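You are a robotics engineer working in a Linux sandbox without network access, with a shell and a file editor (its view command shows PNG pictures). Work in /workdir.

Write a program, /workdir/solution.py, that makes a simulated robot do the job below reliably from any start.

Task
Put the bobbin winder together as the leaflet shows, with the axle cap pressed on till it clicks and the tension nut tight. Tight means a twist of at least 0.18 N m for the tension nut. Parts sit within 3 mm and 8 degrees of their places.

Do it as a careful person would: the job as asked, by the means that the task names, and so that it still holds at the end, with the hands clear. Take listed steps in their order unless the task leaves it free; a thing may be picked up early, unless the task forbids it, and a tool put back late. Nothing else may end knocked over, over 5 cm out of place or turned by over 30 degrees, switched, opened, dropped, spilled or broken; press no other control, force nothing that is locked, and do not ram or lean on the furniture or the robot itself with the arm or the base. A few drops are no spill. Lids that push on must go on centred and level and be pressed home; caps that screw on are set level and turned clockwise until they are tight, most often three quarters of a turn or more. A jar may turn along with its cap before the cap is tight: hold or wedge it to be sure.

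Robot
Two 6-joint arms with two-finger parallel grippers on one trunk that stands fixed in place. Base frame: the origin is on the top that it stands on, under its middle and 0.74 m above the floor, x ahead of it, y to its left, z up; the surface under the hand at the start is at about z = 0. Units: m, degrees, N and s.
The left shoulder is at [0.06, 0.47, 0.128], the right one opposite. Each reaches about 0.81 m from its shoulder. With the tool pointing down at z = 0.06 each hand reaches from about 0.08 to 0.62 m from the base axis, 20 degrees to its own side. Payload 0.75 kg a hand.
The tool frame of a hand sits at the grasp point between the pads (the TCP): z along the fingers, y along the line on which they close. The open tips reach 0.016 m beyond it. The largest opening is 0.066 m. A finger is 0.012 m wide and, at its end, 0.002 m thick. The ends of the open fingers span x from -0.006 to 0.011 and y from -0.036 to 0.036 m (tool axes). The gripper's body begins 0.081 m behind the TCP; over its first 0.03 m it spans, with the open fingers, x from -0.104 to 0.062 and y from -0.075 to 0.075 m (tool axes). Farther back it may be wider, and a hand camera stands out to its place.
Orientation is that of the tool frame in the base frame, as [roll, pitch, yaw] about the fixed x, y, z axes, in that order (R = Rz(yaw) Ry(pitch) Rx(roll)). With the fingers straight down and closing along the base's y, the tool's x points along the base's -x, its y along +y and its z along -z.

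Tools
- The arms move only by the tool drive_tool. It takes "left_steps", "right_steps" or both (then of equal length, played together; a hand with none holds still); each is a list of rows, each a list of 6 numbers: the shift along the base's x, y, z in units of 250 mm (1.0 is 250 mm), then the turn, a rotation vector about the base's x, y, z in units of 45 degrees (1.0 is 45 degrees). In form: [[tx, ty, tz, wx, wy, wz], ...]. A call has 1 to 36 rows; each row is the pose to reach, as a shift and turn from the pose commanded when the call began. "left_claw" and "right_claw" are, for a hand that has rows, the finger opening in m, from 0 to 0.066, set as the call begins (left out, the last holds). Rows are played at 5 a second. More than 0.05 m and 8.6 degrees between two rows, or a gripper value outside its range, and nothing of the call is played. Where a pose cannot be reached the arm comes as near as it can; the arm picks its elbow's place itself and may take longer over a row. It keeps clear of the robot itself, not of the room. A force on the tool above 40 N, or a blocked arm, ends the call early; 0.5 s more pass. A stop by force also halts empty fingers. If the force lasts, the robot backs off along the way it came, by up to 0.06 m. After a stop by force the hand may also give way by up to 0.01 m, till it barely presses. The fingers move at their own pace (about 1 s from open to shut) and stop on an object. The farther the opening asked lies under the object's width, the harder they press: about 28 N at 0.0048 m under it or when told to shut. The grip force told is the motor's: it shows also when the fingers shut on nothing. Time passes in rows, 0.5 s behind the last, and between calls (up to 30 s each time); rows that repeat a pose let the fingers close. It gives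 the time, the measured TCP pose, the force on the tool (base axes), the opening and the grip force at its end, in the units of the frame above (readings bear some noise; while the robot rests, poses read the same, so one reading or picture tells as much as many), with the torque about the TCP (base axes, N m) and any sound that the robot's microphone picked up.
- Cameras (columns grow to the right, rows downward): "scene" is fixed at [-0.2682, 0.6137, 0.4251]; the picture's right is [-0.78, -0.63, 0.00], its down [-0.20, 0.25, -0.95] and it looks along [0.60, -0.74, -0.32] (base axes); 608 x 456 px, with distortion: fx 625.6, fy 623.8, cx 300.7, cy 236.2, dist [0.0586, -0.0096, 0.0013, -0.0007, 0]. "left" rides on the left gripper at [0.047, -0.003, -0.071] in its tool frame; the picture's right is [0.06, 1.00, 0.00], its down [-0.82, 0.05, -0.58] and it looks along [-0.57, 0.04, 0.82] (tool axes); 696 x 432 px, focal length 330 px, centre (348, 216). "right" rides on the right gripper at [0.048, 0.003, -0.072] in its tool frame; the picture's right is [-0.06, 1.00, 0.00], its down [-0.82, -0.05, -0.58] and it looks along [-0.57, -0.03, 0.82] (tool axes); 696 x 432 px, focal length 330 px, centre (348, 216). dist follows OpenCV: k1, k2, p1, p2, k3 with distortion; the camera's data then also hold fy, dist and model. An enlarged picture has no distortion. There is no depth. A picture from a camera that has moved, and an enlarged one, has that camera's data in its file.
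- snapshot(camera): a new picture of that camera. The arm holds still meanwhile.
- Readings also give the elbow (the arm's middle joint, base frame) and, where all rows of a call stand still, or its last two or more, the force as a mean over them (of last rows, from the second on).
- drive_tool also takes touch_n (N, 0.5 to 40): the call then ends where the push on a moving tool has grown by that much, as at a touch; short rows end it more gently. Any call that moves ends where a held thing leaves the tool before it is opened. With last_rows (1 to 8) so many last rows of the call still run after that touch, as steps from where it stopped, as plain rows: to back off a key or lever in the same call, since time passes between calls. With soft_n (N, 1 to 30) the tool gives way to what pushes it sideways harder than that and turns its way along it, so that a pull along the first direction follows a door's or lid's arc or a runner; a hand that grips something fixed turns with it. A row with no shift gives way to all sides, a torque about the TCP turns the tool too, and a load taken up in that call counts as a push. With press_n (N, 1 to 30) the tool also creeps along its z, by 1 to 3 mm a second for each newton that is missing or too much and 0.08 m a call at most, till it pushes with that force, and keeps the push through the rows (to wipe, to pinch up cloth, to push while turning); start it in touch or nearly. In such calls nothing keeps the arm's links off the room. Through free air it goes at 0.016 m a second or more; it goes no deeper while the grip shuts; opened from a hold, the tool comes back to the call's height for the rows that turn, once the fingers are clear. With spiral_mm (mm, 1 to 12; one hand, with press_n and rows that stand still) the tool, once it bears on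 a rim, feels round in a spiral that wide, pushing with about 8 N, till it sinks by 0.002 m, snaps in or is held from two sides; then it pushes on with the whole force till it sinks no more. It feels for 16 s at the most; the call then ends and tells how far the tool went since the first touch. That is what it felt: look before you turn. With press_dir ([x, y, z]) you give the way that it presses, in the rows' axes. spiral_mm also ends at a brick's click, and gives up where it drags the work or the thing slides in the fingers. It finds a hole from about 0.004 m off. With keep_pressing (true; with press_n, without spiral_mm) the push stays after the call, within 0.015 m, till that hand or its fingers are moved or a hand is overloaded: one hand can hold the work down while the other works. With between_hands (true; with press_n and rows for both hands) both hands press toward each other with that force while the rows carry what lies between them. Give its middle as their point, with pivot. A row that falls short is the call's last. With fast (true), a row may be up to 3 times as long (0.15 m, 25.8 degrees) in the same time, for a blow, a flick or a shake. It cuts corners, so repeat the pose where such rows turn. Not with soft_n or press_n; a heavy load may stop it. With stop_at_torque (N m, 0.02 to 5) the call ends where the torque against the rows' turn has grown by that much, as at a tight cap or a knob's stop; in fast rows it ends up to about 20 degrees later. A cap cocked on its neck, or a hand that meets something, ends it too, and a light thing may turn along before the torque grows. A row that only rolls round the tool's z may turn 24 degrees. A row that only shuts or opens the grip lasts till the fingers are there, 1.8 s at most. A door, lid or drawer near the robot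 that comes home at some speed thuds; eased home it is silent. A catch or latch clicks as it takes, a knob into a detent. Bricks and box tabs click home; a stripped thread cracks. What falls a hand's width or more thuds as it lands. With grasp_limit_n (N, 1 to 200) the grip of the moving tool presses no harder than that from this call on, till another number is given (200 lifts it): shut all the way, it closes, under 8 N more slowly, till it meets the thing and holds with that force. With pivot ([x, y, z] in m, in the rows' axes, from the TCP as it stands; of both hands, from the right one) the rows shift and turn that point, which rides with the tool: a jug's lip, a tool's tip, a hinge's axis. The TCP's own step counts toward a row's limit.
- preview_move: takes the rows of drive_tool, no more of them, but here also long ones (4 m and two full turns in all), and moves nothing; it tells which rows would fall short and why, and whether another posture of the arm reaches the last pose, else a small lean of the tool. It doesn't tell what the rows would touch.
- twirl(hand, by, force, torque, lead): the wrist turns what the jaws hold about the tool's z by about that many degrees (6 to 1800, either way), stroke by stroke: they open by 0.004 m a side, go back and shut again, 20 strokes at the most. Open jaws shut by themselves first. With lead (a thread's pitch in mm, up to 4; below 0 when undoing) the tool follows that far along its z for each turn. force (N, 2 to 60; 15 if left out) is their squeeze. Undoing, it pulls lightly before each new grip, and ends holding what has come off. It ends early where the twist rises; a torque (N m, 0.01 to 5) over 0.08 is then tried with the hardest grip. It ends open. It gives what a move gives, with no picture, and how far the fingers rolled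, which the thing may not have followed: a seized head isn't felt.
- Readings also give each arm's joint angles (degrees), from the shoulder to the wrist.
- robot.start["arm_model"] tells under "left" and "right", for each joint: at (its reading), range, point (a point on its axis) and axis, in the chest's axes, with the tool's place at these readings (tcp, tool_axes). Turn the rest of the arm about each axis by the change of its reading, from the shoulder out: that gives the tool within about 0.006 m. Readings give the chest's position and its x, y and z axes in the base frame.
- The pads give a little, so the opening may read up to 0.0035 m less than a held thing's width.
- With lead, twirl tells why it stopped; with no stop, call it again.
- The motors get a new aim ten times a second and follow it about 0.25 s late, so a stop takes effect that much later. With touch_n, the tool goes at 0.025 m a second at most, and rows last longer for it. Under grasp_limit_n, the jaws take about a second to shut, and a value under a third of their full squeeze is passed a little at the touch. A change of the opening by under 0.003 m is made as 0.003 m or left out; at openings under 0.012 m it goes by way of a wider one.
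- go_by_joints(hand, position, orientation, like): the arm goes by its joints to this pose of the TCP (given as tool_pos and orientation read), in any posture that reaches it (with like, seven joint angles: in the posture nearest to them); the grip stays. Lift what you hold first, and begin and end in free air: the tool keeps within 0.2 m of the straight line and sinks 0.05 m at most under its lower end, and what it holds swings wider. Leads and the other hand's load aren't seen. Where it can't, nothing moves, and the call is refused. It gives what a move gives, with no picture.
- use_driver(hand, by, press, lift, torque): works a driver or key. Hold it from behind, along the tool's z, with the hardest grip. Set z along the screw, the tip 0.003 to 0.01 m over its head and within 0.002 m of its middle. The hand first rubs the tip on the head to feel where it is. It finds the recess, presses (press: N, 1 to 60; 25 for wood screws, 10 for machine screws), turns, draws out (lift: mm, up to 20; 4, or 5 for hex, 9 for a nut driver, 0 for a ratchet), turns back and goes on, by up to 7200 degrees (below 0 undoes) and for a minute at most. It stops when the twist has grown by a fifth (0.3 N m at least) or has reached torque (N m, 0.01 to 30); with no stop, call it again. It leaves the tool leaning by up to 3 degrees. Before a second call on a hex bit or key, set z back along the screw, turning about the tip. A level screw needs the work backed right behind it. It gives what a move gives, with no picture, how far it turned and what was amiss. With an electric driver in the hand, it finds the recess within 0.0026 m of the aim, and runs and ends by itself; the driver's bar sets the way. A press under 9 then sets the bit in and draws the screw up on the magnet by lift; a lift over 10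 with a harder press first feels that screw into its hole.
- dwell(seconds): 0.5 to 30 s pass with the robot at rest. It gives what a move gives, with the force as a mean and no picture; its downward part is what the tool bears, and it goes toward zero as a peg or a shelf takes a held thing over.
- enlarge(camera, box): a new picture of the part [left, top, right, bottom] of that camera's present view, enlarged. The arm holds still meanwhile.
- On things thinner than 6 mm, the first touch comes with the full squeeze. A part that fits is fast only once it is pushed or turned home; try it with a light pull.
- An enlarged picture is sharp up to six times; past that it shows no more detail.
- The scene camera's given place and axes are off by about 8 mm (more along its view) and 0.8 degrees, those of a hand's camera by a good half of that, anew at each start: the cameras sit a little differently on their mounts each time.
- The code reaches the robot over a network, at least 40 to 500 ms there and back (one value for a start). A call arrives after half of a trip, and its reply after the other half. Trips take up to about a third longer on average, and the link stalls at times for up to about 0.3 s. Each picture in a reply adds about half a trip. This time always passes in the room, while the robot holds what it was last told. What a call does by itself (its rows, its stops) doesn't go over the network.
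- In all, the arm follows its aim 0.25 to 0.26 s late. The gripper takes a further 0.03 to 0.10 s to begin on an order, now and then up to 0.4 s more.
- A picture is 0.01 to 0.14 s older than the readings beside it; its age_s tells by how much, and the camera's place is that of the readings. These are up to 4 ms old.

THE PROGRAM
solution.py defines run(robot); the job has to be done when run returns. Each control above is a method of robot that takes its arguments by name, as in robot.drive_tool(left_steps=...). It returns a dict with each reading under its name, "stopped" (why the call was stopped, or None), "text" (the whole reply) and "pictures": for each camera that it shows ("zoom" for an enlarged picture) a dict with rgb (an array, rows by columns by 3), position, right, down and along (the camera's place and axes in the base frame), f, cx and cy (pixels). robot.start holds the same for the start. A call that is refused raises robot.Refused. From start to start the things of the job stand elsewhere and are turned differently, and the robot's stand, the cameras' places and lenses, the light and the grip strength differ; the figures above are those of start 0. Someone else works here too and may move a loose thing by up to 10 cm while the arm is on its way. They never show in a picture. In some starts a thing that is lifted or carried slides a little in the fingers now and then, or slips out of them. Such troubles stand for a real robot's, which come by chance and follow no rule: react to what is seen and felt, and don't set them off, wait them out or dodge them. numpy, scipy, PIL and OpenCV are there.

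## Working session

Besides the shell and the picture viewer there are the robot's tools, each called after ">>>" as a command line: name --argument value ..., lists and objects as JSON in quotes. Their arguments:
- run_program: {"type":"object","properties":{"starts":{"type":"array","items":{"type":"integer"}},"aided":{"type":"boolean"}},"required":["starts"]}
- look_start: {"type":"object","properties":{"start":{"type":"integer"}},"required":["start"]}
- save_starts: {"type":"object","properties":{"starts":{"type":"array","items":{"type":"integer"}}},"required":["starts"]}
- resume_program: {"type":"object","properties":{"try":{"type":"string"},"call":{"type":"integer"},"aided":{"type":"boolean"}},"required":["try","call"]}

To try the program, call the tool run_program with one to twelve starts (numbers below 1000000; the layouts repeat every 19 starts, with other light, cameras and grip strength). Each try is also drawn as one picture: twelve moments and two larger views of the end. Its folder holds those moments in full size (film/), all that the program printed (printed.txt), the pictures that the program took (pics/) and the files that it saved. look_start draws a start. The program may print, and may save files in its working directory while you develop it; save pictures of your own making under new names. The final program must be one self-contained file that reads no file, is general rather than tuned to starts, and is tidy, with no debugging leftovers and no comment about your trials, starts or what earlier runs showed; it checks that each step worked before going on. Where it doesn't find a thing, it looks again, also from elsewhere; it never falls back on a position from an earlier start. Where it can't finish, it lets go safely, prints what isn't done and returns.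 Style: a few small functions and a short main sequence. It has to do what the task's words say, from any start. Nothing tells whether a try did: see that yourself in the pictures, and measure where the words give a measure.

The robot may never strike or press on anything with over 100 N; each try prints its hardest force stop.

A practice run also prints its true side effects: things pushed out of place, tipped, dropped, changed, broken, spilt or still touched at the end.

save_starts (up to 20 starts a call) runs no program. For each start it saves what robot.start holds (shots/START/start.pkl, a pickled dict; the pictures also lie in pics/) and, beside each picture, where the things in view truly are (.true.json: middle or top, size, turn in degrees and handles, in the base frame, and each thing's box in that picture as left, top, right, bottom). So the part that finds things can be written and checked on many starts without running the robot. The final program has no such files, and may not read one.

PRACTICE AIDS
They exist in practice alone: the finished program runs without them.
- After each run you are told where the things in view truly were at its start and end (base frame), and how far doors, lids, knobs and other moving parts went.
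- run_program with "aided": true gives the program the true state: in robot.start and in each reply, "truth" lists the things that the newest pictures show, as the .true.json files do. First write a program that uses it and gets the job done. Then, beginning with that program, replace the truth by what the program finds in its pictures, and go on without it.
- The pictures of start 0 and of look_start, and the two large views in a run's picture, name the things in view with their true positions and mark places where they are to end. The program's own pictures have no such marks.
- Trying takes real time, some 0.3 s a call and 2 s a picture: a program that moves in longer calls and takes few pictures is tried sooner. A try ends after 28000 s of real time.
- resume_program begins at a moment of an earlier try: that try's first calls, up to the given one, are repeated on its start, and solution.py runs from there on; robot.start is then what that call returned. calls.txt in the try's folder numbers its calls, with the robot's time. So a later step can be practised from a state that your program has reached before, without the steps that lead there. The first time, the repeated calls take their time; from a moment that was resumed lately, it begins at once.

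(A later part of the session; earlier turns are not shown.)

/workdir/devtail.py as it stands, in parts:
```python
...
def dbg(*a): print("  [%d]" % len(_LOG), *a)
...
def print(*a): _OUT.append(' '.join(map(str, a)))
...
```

>>> run_program --starts '[72,73,74,75,77,78,79,80,81,82,83,84]'

```text
start 72: the program ran to its end; ended at 968 s after 540 calls; force stops 0; side effects: none; picture: runs/034_start72/film.png
truly, at the start (base frame, m): winder base middle [0.258, 0.064, 0.042], turned 168.0 degrees; crank wheel middle [0.32, -0.171, 0.027], turned 11.0 degrees; tyred spindle middle [0.141, -0.088, 0.027], turned 145.0 degrees; brass bobbin middle [0.219, -0.148, 0.02], turned -89.0 degrees; tension disc middle [0.281, 0.273, 0.016], turned -89.0 degrees; tension disc middle [0.283, 0.203, 0.016], turned -89.0 degrees; spool felt middle [0.356, 0.275, 0.017], turned -89.0 degrees; thread spool middle [0.413, 0.049, 0.034], turned -24.0 degrees; axle cap middle [0.195, -0.255, 0.014], turned 159.0 degrees; tension nut middle [0.445, 0.299, 0.014], turned 172.0 degrees; bobbin winder board middle [0.286, 0.024, 0.009], turned -89.0 degrees; bobbin winder leaflet middle [0.581, -0.037, 0.133], turned -89.0 degrees; blue toddler t-shirt middle [0.339, -0.456, 0.032], its own corners (two of the hem, then the upper outer ends) [[0.418, -0.452, 0.001], [0.346, -0.46, 0.001], [0.29, -0.358, 0.001], [0.394, -0.533, 0.001]], the middle of its top edge [0.255, -0.433, 0.005], 20% lying open
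truly, at the end (base frame, m): winder base middle [0.258, 0.064, 0.042], turned 169.0 degrees; crank wheel middle [0.207, 0.074, 0.051], turned 168.0 degrees; tyred spindle middle [0.264, 0.062, 0.051], turned -24.0 degrees; brass bobbin middle [0.264, 0.063, 0.062], turned 69.0 degrees; tension disc middle [0.325, 0.084, 0.05], turned -149.0 degrees; spool felt middle [0.328, 0.016, 0.029], turned -147.0 degrees; thread spool middle [0.329, 0.016, 0.059], turned -25.0 degrees; axle cap middle [0.207, 0.074, 0.069], turned 57.0 degrees; tension nut middle [0.325, 0.083, 0.059], turned 50.0 degrees; blue toddler t-shirt middle [0.339, -0.456, 0.032], its own corners (two of the hem, then the upper outer ends) [[0.418, -0.452, 0.001], [0.346, -0.46, 0.001], [0.29, -0.358, 0.001], [0.394, -0.533, 0.001]], the middle of its top edge [0.255, -0.433, 0.005], 20% lying open; bobbin winder board middle [0.286, 0.023, 0.009], turned -89.0 degrees
the tyred spindle is not where it was; trying again
The bobbin winder is put together.

start 73: the program ran to its end; ended at 780 s after 504 calls; force stops 0; side effects: none; picture: runs/034_start73/film.png
truly, at the start (base frame, m): winder base middle [0.284, -0.018, 0.042], turned 4.0 degrees; crank wheel middle [0.295, -0.21, 0.027], turned -177.0 degrees; tyred spindle middle [0.127, 0.024, 0.027], turned -47.0 degrees; brass bobbin middle [0.172, -0.192, 0.02], turned -90.0 degrees; tension disc middle [0.242, 0.228, 0.016], turned -90.0 degrees; tension disc middle [0.242, 0.158, 0.016], turned -90.0 degrees; spool felt middle [0.317, 0.228, 0.017], turned -90.0 degrees; thread spool middle [0.173, 0.155, 0.034], turned 108.0 degrees; tension nut middle [0.385, 0.307, 0.008], turned -35.0 degrees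; bobbin winder leaflet middle [0.522, -0.022, 0.133], turned -90.0 degrees; bobbin winder board middle [0.242, -0.022, 0.009], turned -90.0 degrees; blue toddler t-shirt middle [0.289, -0.506, 0.032], its own corners (two of the hem, then the upper outer ends) [[0.368, -0.502, 0.001], [0.296, -0.51, 0.001], [0.24, -0.408, 0.001], [0.344, -0.583, 0.001]], the middle of its top edge [0.205, -0.483, 0.005], 20% lying open
truly, at the end (base frame, m): winder base middle [0.284, -0.019, 0.042], turned 5.0 degrees; crank wheel middle [0.336, -0.014, 0.051], turned 6.0 degrees; tyred spindle middle [0.279, -0.019, 0.051], turned 17.0 degrees; brass bobbin middle [0.278, -0.019, 0.062], turned -77.0 degrees; tension disc middle [0.225, -0.056, 0.05], turned -39.0 degrees; tension disc middle [0.225, -0.055, 0.046], turned -38.0 degrees; spool felt middle [0.204, 0.007, 0.029], turned -84.0 degrees; thread spool middle [0.204, 0.008, 0.059], turned 127.0 degrees; axle cap middle [0.336, -0.014, 0.069], turned 0.0 degrees; tension nut middle [0.225, -0.055, 0.059], turned 116.0 degrees; blue toddler t-shirt middle [0.289, -0.506, 0.032], its own corners (two of the hem, then the upper outer ends) [[0.368, -0.502, 0.001], [0.296, -0.51, 0.001], [0.24, -0.408, 0.001], [0.344, -0.583, 0.001]], the middle of its top edge [0.205, -0.483, 0.005], 20% lying open; bobbin winder board middle [0.242, -0.022, 0.009], turned -90.0 degrees; bobbin winder leaflet middle [0.522, -0.022, 0.133], turned -90.0 degrees
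The bobbin winder is put together.

start 74: the program ran to its end; ended at 1103 s after 636 calls; force stops 0; side effects: none; picture: runs/034_start74/film.png
truly, at the start (base frame, m): winder base middle [0.292, -0.072, 0.042], turned -90.0 degrees; crank wheel middle [0.363, -0.245, 0.027], turned 94.0 degrees; tyred spindle middle [0.195, -0.085, 0.027], turned -158.0 degrees; brass bobbin middle [0.222, -0.242, 0.02], turned -90.0 degrees; tension disc middle [0.292, 0.178, 0.016], turned -90.0 degrees; tension disc middle [0.292, 0.108, 0.016], turned -90.0 degrees; spool felt middle [0.367, 0.178, 0.017], turned -90.0 degrees; thread spool middle [0.419, -0.048, 0.034], turned 59.0 degrees; axle cap middle [0.196, -0.042, 0.014], turned -9.0 degrees; tension nut middle [0.269, 0.225, 0.014], turned -98.0 degrees; bobbin winder board middle [0.292, -0.072, 0.009], turned -90.0 degrees; bobbin winder leaflet middle [0.579, -0.096, 0.133], turned -89.0 degrees
truly, at the end (base frame, m): winder base middle [0.293, -0.074, 0.042], turned -90.0 degrees; crank wheel middle [0.292, -0.126, 0.051], turned -97.0 degrees; tyred spindle middle [0.293, -0.068, 0.051], turned -159.0 degrees; brass bobbin middle [0.292, -0.068, 0.062], turned -68.0 degrees; tension disc middle [0.261, -0.012, 0.046], turned -89.0 degrees; tension disc middle [0.262, -0.012, 0.05], turned -80.0 degrees; spool felt middle [0.325, 0.005, 0.029], turned -163.0 degrees; thread spool middle [0.325, 0.004, 0.059], turned -12.0 degrees; axle cap middle [0.293, -0.126, 0.069], turned 95.0 degrees; tension nut middle [0.261, -0.011, 0.059], turned -106.0 degrees; blue toddler t-shirt middle [0.339, -0.556, 0.032], its own corners (two of the hem, then the upper outer ends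) [[0.418, -0.552, 0.001], [0.346, -0.56, 0.001], [0.29, -0.458, 0.001], [0.394, -0.633, 0.001]], the middle of its top edge [0.255, -0.533, 0.005], 20% lying open; bobbin winder board middle [0.292, -0.074, 0.009], turned -90.0 degrees; bobbin winder leaflet middle [0.579, -0.096, 0.133], turned -89.0 degrees
the crank wheel is not where it was; trying again
the right arm was stopped: stopped in row 6 (right hand): the held thing left the tool; the commanded pose is now the measured one; trying again
The bobbin winder is put together.

start 75: the program ran to its end; ended at 1195 s after 810 calls; force stops 0; side effects: none; picture: runs/034_start75/film.png
truly, at the start (base frame, m): winder base middle [0.292, 0.028, 0.042], turned -90.0 degrees; crank wheel middle [0.364, -0.164, 0.027], turned 74.0 degrees; tyred spindle middle [0.236, -0.212, 0.027], turned 105.0 degrees; brass bobbin middle [0.222, -0.142, 0.02], turned -90.0 degrees; tension disc middle [0.292, 0.278, 0.016], turned -90.0 degrees; tension disc middle [0.292, 0.208, 0.016], turned -90.0 degrees; spool felt middle [0.367, 0.278, 0.017], turned -90.0 degrees; thread spool middle [0.417, 0.156, 0.034], turned 148.0 degrees; axle cap middle [0.109, -0.104, 0.008], turned 63.0 degrees; tension nut middle [0.14, 0.142, 0.014], turned 7.0 degrees; bobbin winder board middle [0.292, 0.028, 0.009], turned -90.0 degrees; bobbin winder leaflet middle [0.576, 0.034, 0.133], turned -89.0 degrees
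truly, at the end (base frame, m): winder base middle [0.292, 0.029, 0.042], turned -90.0 degrees; crank wheel middle [0.292, -0.023, 0.051], turned -91.0 degrees; tyred spindle middle [0.292, 0.035, 0.051], turned -131.0 degrees; brass bobbin middle [0.292, 0.034, 0.062], turned 174.0 degrees; tension disc middle [0.259, 0.091, 0.05], turned -89.0 degrees; tension disc middle [0.259, 0.091, 0.046], turned -89.0 degrees; spool felt middle [0.324, 0.106, 0.029], turned 151.0 degrees; thread spool middle [0.324, 0.107, 0.059], turned 100.0 degrees; axle cap middle [0.292, -0.023, 0.069], turned -173.0 degrees; tension nut middle [0.26, 0.091, 0.059], turned -12.0 degrees; blue toddler t-shirt middle [0.339, -0.456, 0.032], its own corners (two of the hem, then the upper outer ends) [[0.418, -0.451, 0.001], [0.346, -0.46, 0.001], [0.29, -0.358, 0.001], [0.394, -0.533, 0.001]], the middle of its top edge [0.255, -0.433, 0.005], 20% lying open; bobbin winder board middle [0.292, 0.028, 0.009], turned -90.0 degrees
the tension nut does not come tight; trying again
the tension nut does not come tight; trying again
The bobbin winder is put together.

start 77: the program ran to its end; ended at 1196 s after 693 calls; force stops 0; side effects: none; picture: runs/034_start77/film.png
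truly, at the start (base frame, m): winder base middle [0.242, -0.022, 0.042], turned -90.0 degrees; crank wheel middle [0.359, -0.246, 0.027], turned 90.0 degrees; tyred spindle middle [0.145, -0.077, 0.027], turned 100.0 degrees; brass bobbin middle [0.172, -0.192, 0.02], turned -90.0 degrees; tension disc middle [0.242, 0.228, 0.016], turned -90.0 degrees; tension disc middle [0.242, 0.158, 0.016], turned -90.0 degrees; spool felt middle [0.317, 0.228, 0.017], turned -90.0 degrees; thread spool middle [0.347, -0.081, 0.034], turned 79.0 degrees; axle cap middle [0.045, -0.09, 0.008], turned 33.0 degrees; tension nut middle [0.062, 0.077, 0.008], turned -168.0 degrees; bobbin winder board middle [0.242, -0.022, 0.009], turned -90.0 degrees; bobbin winder leaflet middle [0.524, -0.022, 0.133], turned -89.0 degrees
truly, at the end (base frame, m): winder base middle [0.243, -0.022, 0.042], turned -90.0 degrees; crank wheel middle [0.242, -0.075, 0.051], turned -90.0 degrees; tyred spindle middle [0.243, -0.017, 0.051], turned 115.0 degrees; brass bobbin middle [0.243, -0.017, 0.062], turned -161.0 degrees; tension disc middle [0.21, 0.04, 0.05], turned -89.0 degrees; tension disc middle [0.211, 0.04, 0.046], turned -79.0 degrees; spool felt middle [0.275, 0.056, 0.029], turned 164.0 degrees; thread spool middle [0.275, 0.056, 0.059], turned -39.0 degrees; axle cap middle [0.243, -0.074, 0.069], turned -43.0 degrees; tension nut middle [0.211, 0.04, 0.059], turned 177.0 degrees; blue toddler t-shirt middle [0.289, -0.506, 0.032], its own corners (two of the hem, then the upper outer ends) [[0.368, -0.502, 0.001], [0.296, -0.51, 0.001], [0.24, -0.408, 0.001], [0.344, -0.583, 0.001]], the middle of its top edge [0.205, -0.483, 0.005], 20% lying open; bobbin winder board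 middle [0.242, -0.022, 0.009], turned -90.0 degrees; bobbin winder leaflet middle [0.524, -0.022, 0.133], turned -89.0 degrees
the tension nut does not come tight; trying again
The bobbin winder is put together.

start 78: the program ran to its end; ended at 1080 s after 597 calls; force stops 0; side effects: none; picture: runs/034_start78/film.png
truly, at the start (base frame, m): winder base middle [0.283, -0.104, 0.042], turned -179.0 degrees; crank wheel middle [0.287, -0.232, 0.027], turned -90.0 degrees; tyred spindle middle [0.136, -0.029, 0.027], turned 124.0 degrees; brass bobbin middle [0.172, -0.192, 0.02], turned -90.0 degrees; tension disc middle [0.242, 0.228, 0.016], turned -90.0 degrees; tension disc middle [0.242, 0.158, 0.016], turned -90.0 degrees; spool felt middle [0.317, 0.228, 0.017], turned -90.0 degrees; thread spool middle [0.329, 0.084, 0.034], turned 60.0 degrees; axle cap middle [0.107, -0.347, 0.008], turned 93.0 degrees; tension nut middle [0.112, 0.108, 0.014], turned -122.0 degrees; bobbin winder leaflet middle [0.523, 0.038, 0.133], turned -91.0 degrees; bobbin winder board middle [0.242, -0.022, 0.009], turned -90.0 degrees; blue toddler t-shirt middle [0.289, -0.506, 0.032], its own corners (two of the hem, then the upper outer ends) [[0.368, -0.502, 0.001], [0.296, -0.51, 0.001], [0.24, -0.408, 0.001], [0.344, -0.583, 0.001]], the middle of its top edge [0.205, -0.483, 0.005], 20% lying open
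truly, at the end (base frame, m): winder base middle [0.283, -0.104, 0.042], turned -179.0 degrees; crank wheel middle [0.231, -0.105, 0.051], turned 179.0 degrees; tyred spindle middle [0.289, -0.103, 0.051], turned 66.0 degrees; brass bobbin middle [0.289, -0.104, 0.062], turned -113.0 degrees; tension disc middle [0.344, -0.071, 0.05], turned 74.0 degrees; tension disc middle [0.344, -0.071, 0.046], turned 126.0 degrees; spool felt middle [0.361, -0.134, 0.029], turned -146.0 degrees; thread spool middle [0.361, -0.135, 0.059], turned 40.0 degrees; axle cap middle [0.231, -0.105, 0.07], turned 64.0 degrees; tension nut middle [0.344, -0.07, 0.059], turned -65.0 degrees; blue toddler t-shirt middle [0.289, -0.506, 0.032], its own corners (two of the hem, then the upper outer ends) [[0.368, -0.502, 0.001], [0.296, -0.51, 0.001], [0.24, -0.408, 0.001], [0.344, -0.583, 0.001]], the middle of its top edge [0.205, -0.483, 0.005], 20% lying open; bobbin winder leaflet middle [0.523, 0.038, 0.133], turned -91.0 degrees; bobbin winder board middle [0.242, -0.022, 0.009], turned -90.0 degrees
the tension nut does not go onto its pin; trying again
The bobbin winder is put together.

start 79: the program ran to its end; ended at 886 s after 531 calls; force stops 0; side effects: none; picture: runs/034_start79/film.png
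truly, at the start (base frame, m): winder base middle [0.292, -0.022, 0.042], turned -90.0 degrees; crank wheel middle [0.372, -0.238, 0.027], turned -110.0 degrees; tyred spindle middle [0.183, -0.088, 0.027], turned -105.0 degrees; brass bobbin middle [0.222, -0.192, 0.02], turned -90.0 degrees; tension disc middle [0.292, 0.228, 0.016], turned -90.0 degrees; tension disc middle [0.292, 0.158, 0.016], turned -90.0 degrees; spool felt middle [0.367, 0.228, 0.017], turned -90.0 degrees; thread spool middle [0.426, 0.203, 0.034], turned 70.0 degrees; axle cap middle [0.197, -0.011, 0.014], turned -30.0 degrees; tension nut middle [0.153, 0.124, 0.014], turned -60.0 degrees; bobbin winder board middle [0.292, -0.022, 0.009], turned -90.0 degrees; bobbin winder leaflet middle [0.577, -0.017, 0.133], turned -92.0 degrees
truly, at the end (base frame, m): winder base middle [0.292, -0.021, 0.042], turned -91.0 degrees; crank wheel middle [0.291, -0.073, 0.051], turned -92.0 degrees; tyred spindle middle [0.292, -0.015, 0.051], turned 15.0 degrees; brass bobbin middle [0.292, -0.015, 0.062], turned -176.0 degrees; tension disc middle [0.26, 0.042, 0.05], turned -94.0 degrees; tension disc middle [0.261, 0.042, 0.046], turned -92.0 degrees; spool felt middle [0.325, 0.057, 0.029], turned -30.0 degrees; thread spool middle [0.325, 0.058, 0.059], turned 130.0 degrees; axle cap middle [0.292, -0.073, 0.069], turned 74.0 degrees; tension nut middle [0.261, 0.042, 0.059], turned -91.0 degrees; blue toddler t-shirt middle [0.339, -0.506, 0.032], its own corners (two of the hem, then the upper outer ends) [[0.418, -0.501, 0.001], [0.346, -0.51, 0.001], [0.29, -0.408, 0.001], [0.394, -0.583, 0.001]], the middle of its top edge [0.255, -0.483, 0.005], 20% lying open; bobbin winder board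 middle [0.292, -0.022, 0.009], turned -90.0 degrees
The bobbin winder is put together.

start 80: the program ran to its end; ended at 1029 s after 549 calls; force stops 0; side effects: none; picture: runs/034_start80/film.png
truly, at the start (base frame, m): winder base middle [0.242, 0.028, 0.042], turned -90.0 degrees; crank wheel middle [0.279, -0.167, 0.027], turned 150.0 degrees; tyred spindle middle [0.109, 0.071, 0.027], turned 68.0 degrees; brass bobbin middle [0.172, -0.142, 0.02], turned -90.0 degrees; tension disc middle [0.242, 0.278, 0.016], turned -90.0 degrees; tension disc middle [0.242, 0.208, 0.016], turned -90.0 degrees; spool felt middle [0.317, 0.278, 0.017], turned -90.0 degrees; thread spool middle [0.39, 0.038, 0.034], turned 95.0 degrees; axle cap middle [0.07, -0.305, 0.008], turned 125.0 degrees; tension nut middle [0.194, 0.308, 0.014], turned 177.0 degrees; bobbin winder board middle [0.242, 0.028, 0.009], turned -90.0 degrees; bobbin winder leaflet middle [0.528, 0.091, 0.133], turned -90.0 degrees
truly, at the end (base frame, m): winder base middle [0.243, 0.028, 0.042], turned -90.0 degrees; crank wheel middle [0.243, -0.025, 0.051], turned -90.0 degrees; tyred spindle middle [0.243, 0.034, 0.051], turned 53.0 degrees; brass bobbin middle [0.243, 0.034, 0.062], turned -170.0 degrees; tension disc middle [0.211, 0.09, 0.05], turned -99.0 degrees; tension disc middle [0.211, 0.09, 0.046], turned -127.0 degrees; spool felt middle [0.275, 0.105, 0.029], turned -179.0 degrees; thread spool middle [0.275, 0.106, 0.059], turned 90.0 degrees; axle cap middle [0.243, -0.024, 0.069], turned -18.0 degrees; tension nut middle [0.211, 0.09, 0.059], turned 160.0 degrees; blue toddler t-shirt middle [0.289, -0.456, 0.032], its own corners (two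 of the hem, then the upper outer ends) [[0.368, -0.452, 0.001], [0.296, -0.46, 0.001], [0.24, -0.358, 0.001], [0.344, -0.533, 0.001]], the middle of its top edge [0.205, -0.433, 0.005], 20% lying open; bobbin winder leaflet middle [0.528, 0.091, 0.133], turned -90.0 degrees; bobbin winder board middle [0.242, 0.028, 0.009], turned -90.0 degrees
The bobbin winder is put together.

start 81: the program ran to its end; ended at 851 s after 517 calls; force stops 0; side effects: none; picture: runs/034_start81/film.png
truly, at the start (base frame, m): winder base middle [0.297, -0.107, 0.042], turned 177.0 degrees; crank wheel middle [0.361, -0.259, 0.027], turned 8.0 degrees; tyred spindle middle [0.141, -0.158, 0.027], turned 177.0 degrees; brass bobbin middle [0.222, -0.242, 0.02], turned -90.0 degrees; tension disc middle [0.292, 0.178, 0.016], turned -90.0 degrees; tension disc middle [0.292, 0.108, 0.016], turned -90.0 degrees; spool felt middle [0.367, 0.178, 0.017], turned -90.0 degrees; thread spool middle [0.394, 0.01, 0.034], turned 177.0 degrees; axle cap middle [0.09, -0.223, 0.008], turned -30.0 degrees; tension nut middle [0.227, 0.263, 0.008], turned -161.0 degrees; bobbin winder board middle [0.292, -0.072, 0.009], turned -90.0 degrees; bobbin winder leaflet middle [0.578, -0.078, 0.133], turned -90.0 degrees; blue toddler t-shirt middle [0.339, -0.556, 0.032], its own corners (two of the hem, then the upper outer ends) [[0.418, -0.551, 0.001], [0.346, -0.56, 0.001], [0.29, -0.458, 0.001], [0.394, -0.633, 0.001]], the middle of its top edge [0.255, -0.533, 0.005], 20% lying open
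truly, at the end (base frame, m): winder base middle [0.297, -0.106, 0.042], turned 177.0 degrees; crank wheel middle [0.245, -0.103, 0.051], turned -179.0 degrees; tyred spindle middle [0.303, -0.106, 0.051], turned -112.0 degrees; brass bobbin middle [0.303, -0.106, 0.062], turned -85.0 degrees; tension disc middle [0.36, -0.078, 0.046], turned 103.0 degrees; tension disc middle [0.361, -0.078, 0.05], turned 132.0 degrees; spool felt middle [0.373, -0.143, 0.029], turned 0.0 degrees; thread spool middle [0.373, -0.142, 0.059], turned -161.0 degrees; axle cap middle [0.245, -0.103, 0.069], turned -3.0 degrees; tension nut middle [0.361, -0.078, 0.059], turned 27.0 degrees; blue toddler t-shirt middle [0.339, -0.556, 0.032], its own corners (two of the hem, then the upper outer ends) [[0.418, -0.551, 0.001], [0.346, -0.56, 0.001], [0.29, -0.458, 0.001], [0.394, -0.633, 0.001]], the middle of its top edge [0.255, -0.533, 0.005], 20% lying open; bobbin winder board middle [0.292, -0.071, 0.009], turned -90.0 degrees; bobbin winder leaflet middle [0.578, -0.078, 0.133], turned -90.0 degrees
the spool felt lies badly in the fingers; trying again
The bobbin winder is put together.

start 82: the program ran to its end; ended at 857 s after 627 calls; force stops 0; side effects: none; picture: runs/034_start82/film.png
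truly, at the start (base frame, m): winder base middle [0.243, -0.056, 0.042], turned -90.0 degrees; crank wheel middle [0.275, -0.272, 0.027], turned -112.0 degrees; tyred spindle middle [0.118, -0.183, 0.027], turned -38.0 degrees; brass bobbin middle [0.173, -0.226, 0.02], turned -90.0 degrees; tension disc middle [0.243, 0.194, 0.016], turned -90.0 degrees; tension disc middle [0.243, 0.124, 0.016], turned -90.0 degrees; spool felt middle [0.318, 0.194, 0.017], turned -90.0 degrees; thread spool middle [0.366, -0.01, 0.034], turned 92.0 degrees; axle cap middle [0.111, -0.317, 0.014], turned 5.0 degrees; tension nut middle [0.386, 0.233, 0.014], turned -49.0 degrees; bobbin winder leaflet middle [0.532, -0.004, 0.133], turned -89.0 degrees; bobbin winder board middle [0.243, -0.056, 0.009], turned -90.0 degrees; blue toddler t-shirt middle [0.289, -0.556, 0.032], its own corners (two of the hem, then the upper outer ends) [[0.368, -0.552, 0.001], [0.296, -0.56, 0.001], [0.24, -0.458, 0.001], [0.344, -0.633, 0.001]], the middle of its top edge [0.205, -0.533, 0.005], 20% lying open
truly, at the end (base frame, m): winder base middle [0.244, -0.056, 0.042], turned -90.0 degrees; crank wheel middle [0.243, -0.107, 0.051], turned -93.0 degrees; tyred spindle middle [0.243, -0.049, 0.051], turned -24.0 degrees; brass bobbin middle [0.244, -0.049, 0.062], turned -106.0 degrees; tension disc middle [0.212, 0.007, 0.046], turned -80.0 degrees; tension disc middle [0.211, 0.007, 0.05], turned -119.0 degrees; spool felt middle [0.277, 0.022, 0.029], turned -178.0 degrees; thread spool middle [0.276, 0.022, 0.059], turned 5.0 degrees; axle cap middle [0.243, -0.108, 0.069], turned 51.0 degrees; tension nut middle [0.212, 0.007, 0.059], turned -117.0 degrees; blue toddler t-shirt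 middle [0.289, -0.556, 0.032], its own corners (two of the hem, then the upper outer ends) [[0.368, -0.552, 0.001], [0.296, -0.56, 0.001], [0.24, -0.458, 0.001], [0.344, -0.633, 0.001]], the middle of its top edge [0.205, -0.533, 0.005], 20% lying open; bobbin winder board middle [0.243, -0.056, 0.009], turned -90.0 degrees
the tension nut does not come tight; trying again
The bobbin winder is put together.

start 83: the program ran to its end; ended at 218 s after 68 calls; force stops 0; side effects: none; picture: runs/034_start83/film.png
truly, at the start (base frame, m): winder base middle [0.292, -0.072, 0.042], turned -90.0 degrees; crank wheel middle [0.363, -0.283, 0.027], turned 46.0 degrees; tyred spindle middle [0.077, -0.25, 0.021], turned -156.0 degrees; brass bobbin middle [0.222, -0.242, 0.02], turned -90.0 degrees; tension disc middle [0.292, 0.178, 0.016], turned -90.0 degrees; tension disc middle [0.292, 0.108, 0.016], turned -90.0 degrees; spool felt middle [0.367, 0.178, 0.017], turned -90.0 degrees; thread spool middle [0.416, -0.091, 0.034], turned 83.0 degrees; axle cap middle [0.183, -0.094, 0.014], turned 99.0 degrees; tension nut middle [0.447, -0.048, 0.014], turned -3.0 degrees; bobbin winder board middle [0.292, -0.072, 0.009], turned -90.0 degrees; bobbin winder leaflet middle [0.579, -0.072, 0.133], turned -89.0 degrees; blue toddler t-shirt middle [0.339, -0.556, 0.032], its own corners (two of the hem, then the upper outer ends) [[0.418, -0.551, 0.001], [0.346, -0.56, 0.001], [0.29, -0.458, 0.001], [0.394, -0.633, 0.001]], the middle of its top edge [0.255, -0.533, 0.005], 20% lying open
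truly, at the end (base frame, m): winder base middle [0.292, -0.072, 0.042], turned -90.0 degrees; crank wheel middle [0.363, -0.283, 0.027], turned 46.0 degrees; tyred spindle middle [0.077, -0.25, 0.021], turned -156.0 degrees; brass bobbin middle [0.222, -0.242, 0.02], turned -90.0 degrees; tension disc middle [0.292, 0.178, 0.016], turned -90.0 degrees; tension disc middle [0.292, 0.108, 0.016], turned -90.0 degrees; spool felt middle [0.367, 0.178, 0.017], turned -90.0 degrees; thread spool middle [0.416, -0.091, 0.034], turned 83.0 degrees; axle cap middle [0.183, -0.094, 0.014], turned 99.0 degrees; tension nut middle [0.447, -0.048, 0.014], turned -3.0 degrees; blue toddler t-shirt middle [0.339, -0.556, 0.032], its own corners (two of the hem, then the upper outer ends) [[0.418, -0.551, 0.001], [0.346, -0.56, 0.001], [0.29, -0.458, 0.001], [0.394, -0.633, 0.001]], the middle of its top edge [0.255, -0.533, 0.005], 20% lying open; bobbin winder board middle [0.292, -0.072, 0.009], turned -90.0 degrees; bobbin winder leaflet middle [0.579, -0.072, 0.133], turned -89.0 degrees
Stopped: a move of the right arm was refused: row 18 steps farther than a row can; nothing moved. Not done: tyred spindle, crank wheel, axle cap, tens

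start 84: the program ran to its end; ended at 816 s after 518 calls; force stops 0; side effects: none; picture: runs/034_start84/film.png
truly, at the start (base frame, m): winder base middle [0.213, 0.019, 0.042], turned 180.0 degrees; crank wheel middle [0.341, -0.159, 0.027], turned -89.0 degrees; tyred spindle middle [0.089, -0.266, 0.027], turned 151.0 degrees; brass bobbin middle [0.172, -0.143, 0.02], turned -88.0 degrees; tension disc middle [0.227, 0.279, 0.016], turned -88.0 degrees; tension disc middle [0.23, 0.209, 0.016], turned -88.0 degrees; spool felt middle [0.302, 0.282, 0.017], turned -88.0 degrees; thread spool middle [0.184, 0.157, 0.034], turned -75.0 degrees; axle cap middle [0.086, -0.201, 0.014], turned -171.0 degrees; tension nut middle [0.399, 0.274, 0.011], turned -22.0 degrees; bobbin winder leaflet middle [0.522, 0.028, 0.133], turned -90.0 degrees; bobbin winder board middle [0.236, 0.029, 0.009], turned -88.0 degrees; blue toddler t-shirt middle [0.289, -0.456, 0.032], its own corners (two of the hem, then the upper outer ends) [[0.368, -0.452, 0.001], [0.296, -0.46, 0.001], [0.24, -0.358, 0.001], [0.344, -0.533, 0.001]], the middle of its top edge [0.205, -0.433, 0.005], 20% lying open
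truly, at the end (base frame, m): winder base middle [0.212, 0.02, 0.042], turned -180.0 degrees; crank wheel middle [0.161, 0.019, 0.051], turned 177.0 degrees; tyred spindle middle [0.219, 0.02, 0.051], turned 46.0 degrees; brass bobbin middle [0.219, 0.02, 0.062], turned -84.0 degrees; tension disc middle [0.274, 0.053, 0.05], turned -166.0 degrees; spool felt middle [0.29, -0.012, 0.029], turned -116.0 degrees; thread spool middle [0.29, -0.012, 0.059], turned -77.0 degrees; axle cap middle [0.16, 0.02, 0.069], turned -168.0 degrees; tension nut middle [0.274, 0.052, 0.059], turned 88.0 degrees; blue toddler t-shirt middle [0.289, -0.456, 0.032], its own corners (two of the hem, then the upper outer ends) [[0.368, -0.452, 0.001], [0.296, -0.46, 0.001], [0.24, -0.358, 0.001], [0.344, -0.533, 0.001]], the middle of its top edge [0.205, -0.433, 0.005], 20% lying open; bobbin winder board middle [0.236, 0.03, 0.009], turned -88.0 degrees; bobbin winder leaflet middle [0.522, 0.028, 0.133], turned -90.0 degrees
The bobbin winder is put together.
```

```bash
cd /workdir; tail -5 runs/034_start83/dbg.txt | cut -c1-200; grep -n "STROKE" -A75 runs/034_start82/dbg.txt | cut -c1-100 | sed -n '1,4p;40,130p'
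```

```text
  [54] identify 326 -188 new sure
  [57] identify 234 -250 new sure
  [60] identify 234 -250 new sure
  [63] identify 24 -376 new sure
Stopped: a move of the right arm was refused: row 18 steps farther than a row can; nothing moved. Not done: tyred spindle, crank wheel, axle cap, tension disc, second tension disc, tension nut, bobbin
124:  [252] STROKE left 0 82.5 42
125-  [256] base moved -0.3 0.6 -0.2 0.21 -0.08 -0.06 share 0.97 191 sd 0.06 0.17 0.19 sight 109
126-  [268] stroke 0.6 2.1 0.0 0.11 24.6
127-  [269]    turn False 0.04 24.6 1.2 1.5 0.0
163-  [331] stroke 0.2 0.3 0.8 0.07 24.2
164-  [332]    twist 0.07 24.2 0.1 0.3 0.7
165-  [333]    twist 0.03 24.2 -0.0 0.2 0.7
166-  [334]    twist 0.05 24.2 -0.0 0.3 0.7
167-  [335]    twist 0.06 24.2 -0.1 0.3 0.7
168-  [336]    twist 0.07 24.2 -0.1 0.3 0.6
169-  [337]    twist 0.09 24.2 -0.1 0.4 0.4
170-  [338]    twist 0.04 24.2 -0.2 0.4 0.4
171-  [339]    twist -0.03 24.2 -0.2 0.4 0.4
172-  [344] stroke -0.2 -0.5 -0.7 0.09 24.1
173-  [345]    twist 0.01 24.1 -0.3 -0.5 -0.7
174-  [346]    twist 0.05 24.1 -0.5 -0.5 -0.6
175-  [347]    twist 0.04 24.1 -0.5 -0.4 -0.6
176-  [348]    twist 0.08 24.1 -0.5 -0.3 -0.7
177-  [349]    twist 0.04 24.1 -0.6 -0.3 -0.7
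178-  [350]    twist 0.05 24.1 -0.6 -0.2 -0.7
179-  [351]    twist 0.10 24.1 -0.7 -0.3 -0.7
180-  [352]    twist 0.04 24.1 -0.7 -0.2 -0.7
181-  [353]    twist 0.06 24.1 -0.8 -0.1 -0.7
182-  [354]    twist 0.07 24.1 -0.9 -0.1 -0.7
183-  [358] stroke -0.2 -0.5 -1.2 0.09 24.1
184-  [359]    twist 0.03 24.1 -0.4 -0.4 -1.2
185-  [360]    twist 0.06 24.1 -0.4 -0.4 -1.2
186-  [361]    twist 0.02 24.1 -0.5 -0.3 -1.1
187-  [362]    twist 0.09 24.1 1.9 1.1 -1.2
188-  [363]    twist 0.11 24.1 1.8 1.1 -1.2
189-  [364]    twist 0.06 24.1 1.8 1.2 -1.3
190-  [365]    twist 0.05 24.1 1.2 1.0 -1.2
191-  [375] stroke 1.8 0.5 0.6 0.09 24.4
192-  [376]    twist 0.03 24.4 1.6 0.5 0.5
193-  [377]    twist 0.05 24.4 1.4 0.5 0.5
194-  [378]    twist -0.01 24.4 1.3 0.6 0.5
195-  [388] stroke 1.2 -0.5 0.2 0.08 24.2
196-  [389]    turn False 0.08 24.2 -0.6 0.7 -0.2
197-  [390]    turn False 0.02 24.4 -1.1 2.7 -0.3
198-  [391]    turn False 0.04 24.2 -0.1 4.4 -0.4
199-  [392]    turn False 0.01 24.2 2.2 4.5 -0.6
--
249:  [504] STROKE left 0 45.0 37
250-  [509] base moved 0.3 -0.2 -0.2 -0.03 -0.08 -0.34 share 0.94 182 sd 0.05 0.15 0.17 sight 108
251-  [515] stroke -0.5 0.1 0.4 0.09 24.8
252-  [516]    turn True -0.48 24.8 -1.0 1.5 0.4
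253-  [521] stroke -0.3 0.1 0.3 0.09 24.6
254-  [522]    twist 0.32 24.8 -0.9 0.2 0.3
255-  [528] stroke -0.0 0.4 0.1 0.04 24.5
256-  [529]    twist 0.45 24.6 -0.1 0.5 0.1
257-  [534] measure tension nut moved 0.4 0.8 0.6 tilt 0.5 share 0.83 100
258-  [534] PLAN bobbin ('right', np.int64(75), 0, '0.0')
259-  [538] measure bobbin moved 1.2 -0.1 0.9 tilt 0.9 share 0.83 129
260-  [540] measure bobbin moved 0.1 -0.1 0.4 tilt 1.0 share 0.87 135
261-  [541] at grasp -0.4 0.6 -0.2
262-  [544] measure bobbin moved 0.3 1.0 0.9 tilt 1.1 share 0.80 72
263-  [544] in hand 2.6 0.1 9.8 axis -0.4 1.2 gap 19.0
264-  [547] base moved -0.2 -0.3 0.8 -0.32 0.20 -0.08 share 0.98 214 sd 0.04 0.08 0.15 sight 140
265-  [549] measure bobbin moved 0.9 0.8 -0.8 tilt 1.4 share 0.91 84
266-  [549] in hand 1.5 0.0 10.8 axis 1.0 1.3 gap 19.0
267-  [551] measure bobbin moved -0.4 0.2 0.0 tilt 0.3 share 0.84 77
268-  [551] in hand 1.5 -0.0 10.8 axis 1.0 1.2 gap 19.0
269-  [555] over pin 0.4 0.3 -0.2
270-  [556] lowered 0.9 1.0 0.7
271-  [557] seated short 0.1 PECKS 1
272-  [562] measure bobbin moved -0.0 1.0 -0.1 tilt 0.9 share 0.80 116
273-  [562] PLAN spool felt ('left', np.int64(315), 0, '0.0')
274-  [566] measure spool felt moved -0.0 0.0 0.7 tilt 0.4 share 0.71 184
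275-  [568] measure spool felt moved 0.1 0.2 0.6 tilt 0.4 share 0.84 218
276-  [569] at grasp 0.1 -0.4 -0.5
277-  [572] measure spool felt moved -0.2 0.5 0.6 tilt 0.4 share 0.88 178
278-  [572] in hand 4.0 0.0 9.5 axis -0.4 0.2 gap 38.1
279-  [575] base moved 0.1 -0.2 -0.4 -0.09 0.14 0.11 share 0.96 189 sd 0.06 0.05 0.29 sight 109
280-  [576] measure spool felt moved -0.0 -0.2 -0.2 tilt 0.9 share 0.87 176
281-  [576] in hand 3.9 0.0 9.6 axis -0.3 0.3 gap 38.1
282-  [578] measure spool felt moved 0.6 0.3 -0.0 tilt 1.4 share 0.85 170
283-  [578] in hand 4.0 0.1 9.5 axis -0.7 -0.0 gap 38.1
284-  [580] over pin -0.3 -0.2 -0.4
285-  [581] lowered -0.4 -1.0 6.2
286-  [583] measure spool felt moved 0.5 -0.0 0.0 tilt 0.1 share 0.84 170
287-  [583] in hand 4.0 0.0 9.5 axis -0.8 0.3 gap 38.1
288-  [589] over pin 0.5 -0.3 0.1
289-  [590] lowered -0.6 0.7 0.9
290-  [591] seated short 2.8 PECKS 2
291-  [596] measure spool felt moved 0.2 -0.0 0.5 tilt 3.6 share 0.63 161
292-  [599] PLAN thread spool ('right', np.int64(60), 0, '0.3')
293-  [603] measure thread spool moved -0.4 -1.3 1.1 tilt 0.4 share 0.77 222
294-  [605] measure thread spool moved 0.3 -0.1 0.1 tilt 0.4 share 0.79 236
295-  [606] at grasp -0.4 -0.1 1.9
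296-  [609] measure thread spool moved -1.1 -1.9 -2.1 tilt 0.2 share 0.77 190
297-  [609] in hand 5.0 -0.2 58.1 axis -0.5 0.2 gap 28.6
298-  [612] base moved -0.2 0.7 0.7 0.20 -0.03 -0.14 share 0.95 124 sd 0.15 0.15 0.38 sight 92
299-  [614] measure thread spool moved -0.0 0.5 -0.2 tilt 0.4 share 0.79 195
300-  [614] in hand 5.0 -0.1 58.1 axis -0.5 0.2 gap 28.6
301-  [616] measure thread spool moved 0.2 0.5 -0.1 tilt 0.5 share 0.77 192
```

```bash
cd /workdir && cat > nut.py <<'E'
import sys,glob,re
for d in sys.argv[1:]:
    d=glob.glob(f'runs/{d}*')[0]; print('==',d); line=''
    for l in open(d+'/dbg.txt'):
        w=l.split()
        if len(w)<2: continue
        if w[1]=='STROKE': print(line); print(l.strip()); line=''
        elif w[1]=='stroke': print(line); line=f'{w[0]} f{w[5]} g{w[6]}:'
        elif w[1]=='turn': line+=' '+('*' if w[2]=='True' else '')+str(round(float(w[3])*100))
        elif w[1]=='twist': line+=' t'+str(round(float(w[2])*100))
    print(line)
E
python3 nut.py 034_start75 034_start77 034_start82 034_start72 034_start73 | grep -v '^$'
```

```text
== runs/034_start75
[259] STROKE left 0 90.0 42
[275] f0.17 g24.3: -3 -7 -8 0 0 -2 -3
[292] f0.15 g24.6: -1 -5 -1 -7 -2 -5 -3
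[310] f0.10 g24.6: 5 3 0 -1 -1 4 4
[325] f0.15 g24.8: -6 -1 3 -2 -4 -2 0
[343] f0.13 g24.6: 0 -2 2 4 2 0 -1
[361] f0.16 g24.3: -4 -1 1 -2 1 -1 2
[376] f0.15 g24.6: 2 -2 -3 -3 -2 -1 -4
[392] f0.11 g24.6: *-44
[403] f0.15 g25.0: t2 t-2 t13 t19 t23 t28
[413] f0.12 g24.8: t13 t15 t5
[420] f0.12 g24.8: t14 t14 t12 t-1
[428] f0.11 g24.8: t15 t9 t7
[437] f0.13 g24.8: t16 t9
[443] f0.12 g24.8: t13 t18 t9
[450] f0.11 g24.8: t21 t15 t10
[457] f0.16 g24.8: t17 t17 t13 t9
[465] f0.11 g24.6: t21 t10
[472] STROKE left 0 52.5 37
[489] f0.16 g25.0: *-38
[494] f0.11 g25.0: t15 t8
[500] f0.15 g25.0: t12 t8 t1
[509] f0.10 g25.0: t8 t6 t9 t14 t30
[521] f0.13 g25.0: t14 t11 t2
[532] f0.14 g25.0: t11 t9 t-1
[539] f0.15 g25.0: t7 t8 t-1
[546] f0.13 g25.0: t4 t8 t1
[553] f0.14 g25.0: t7 t9 t1
[560] f0.13 g25.0: t11 t9 t7 t6 t17 t34
[574] f0.11 g25.0: t14 t13 t3
[581] f0.12 g25.0: t14 t11 t4
[588] f0.11 g25.0: t9 t8 t5 t13 t20 t28
[603] f0.13 g25.0: t11 t6 t2
[613] f0.09 g25.0: t9 t6 t5 t6 t13 t22 t31
[626] f0.17 g25.0: t14 t7
[632] f0.14 g25.0: t15 t9
[640] f0.12 g25.0: t18 t12 t7
[648] STROKE left 0 15.0 32
[662] f0.14 g24.8: *-38
[669] f0.14 g25.0: t1 t4 t19 t26
[677] f0.16 g25.0: t5 t-1
[685] f0.13 g25.0: *-37
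[692] f0.15 g25.0: t3 t5 t18 t25
[700] f0.15 g25.0: t0 t0 t15 t29
== runs/034_start77
[308] STROKE left 0 90.0 42
[323] f0.09 g24.3: 2 5 9 6 -1 5 1
[339] f0.09 g24.5: 7 5 4 9 4 0 1
[356] f0.09 g24.7: 7 1 4 7 4 3 2
[372] f0.16 g24.5: 10 4 4 7 1 7 5
[390] f0.09 g24.7: 8 3 1 -1 8 4 8
[406] f0.09 g24.7: 1 5 0 3 11
[417] f0.12 g24.8: t10 t5 t6 t6 t5 t5 t10 t8 t11 t11
[433] f0.13 g24.8: t7 t5 t3 t5 t6 t9 t9 t5 t6 t1
[447] f0.11 g24.7: t10 t7 t6 t6 t8 t4 t6 t7 t6 t6
[466] f0.09 g24.5: t7 t3 t8 t0
[474] f0.12 g24.8: t6 t13 t8 t8 t4
[487] f0.10 g24.5: t7 t7 t1
[494] f0.14 g24.7: t2 t11 t7 t4
[503] f0.14 g24.7: t7 t4 t8 t2
[516] f0.13 g24.7: t2 t2 t7 t4 t6 t8 t1
[530] f0.16 g24.3: t0 t6 t0 t7 t1
[539] f0.14 g24.8: t2 t1 t3 t9 t2
[549] STROKE left 0 45.0 36
[565] f0.09 g24.8: 3 6 4 4 17
[580] f0.13 g24.3: t28
[585] f0.10 g24.5: t29
== runs/034_start82
[252] STROKE left 0 82.5 42
[268] f0.11 g24.6: 4 4 10
[281] f0.09 g24.4: t8 t5 t1
[288] f0.06 g24.4: t4 t4 t7 t1 t6 t4 t9 t8 t3 t6
[303] f0.13 g24.5: t9 t7 t4 t8 t3 t1
[314] f0.13 g24.2: t3 t0 t-3 t-2 t-1 t-1 t7 t7 t4 t9
[331] f0.07 g24.2: t7 t3 t5 t6 t7 t9 t4 t-3
[344] f0.09 g24.1: t1 t5 t4 t8 t4 t5 t10 t4 t6 t7
[358] f0.09 g24.1: t3 t6 t2 t9 t11 t6 t5
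[375] f0.09 g24.4: t3 t5 t-1
[388] f0.08 g24.2: 8 2 4 1 3 6 7
[406] f0.14 g24.2: 4 7 4 7 2 6 5
[424] f0.15 g24.4: -1 4 6 6 4 7 1
[439] f0.11 g24.6: 4 4 7 4 5 7 6
[457] f0.15 g24.8: 3 4 0 3 2 0 3
[475] f0.08 g24.5: 1 3 2 7 5 6 7
[490] f0.15 g24.4: *-42
[498] f0.13 g24.8: t31
[504] STROKE left 0 45.0 37
[515] f0.09 g24.8: *-48
[521] f0.09 g24.6: t32
[528] f0.04 g24.5: t45
== runs/034_start72
[288] STROKE left 0 97.5 42
[303] f0.10 g24.8: -2 -2 6 1 2 0 2
[317] f0.07 g24.8: 9 6 5 9 3 6 4
[332] f0.08 g24.4: 6 -3 3 0 3 -1 7
[350] f0.05 g24.6: 3 10 6 6 3 3 2
[366] f0.09 g24.8: 3 4 3 8 4 6 5
[384] f0.08 g24.8: -1 6 6 7 6 3 4
[402] f0.10 g24.8: 7 1 4 -1 4 6 6
[420] f0.08 g25.0: *-41
[430] f0.16 g24.6: t35
[441] f0.13 g24.4: t39
== runs/034_start73
[262] STROKE right 0 225.0 43
[282] f0.08 g24.6: 4 -1 4 1 3 3 7 1
[299] f0.12 g24.4: 0 1 3 4 7 4 2 1
[318] f0.14 g24.9: 2 -3 5 2 -4 1 0 0
[334] f0.10 g24.4: 5 -5 4 5 5 1 8 0
[350] f0.11 g24.9: -1 6 -2 5 3 -2 -2 -2
[365] f0.07 g24.4: 1 0 1 8 -2 -2 8 -1
[380] f0.07 g24.9: -2 -2 0 -1 5 5 12
[398] f0.05 g24.9: t13 t26
[404] f0.06 g24.4: t28
```

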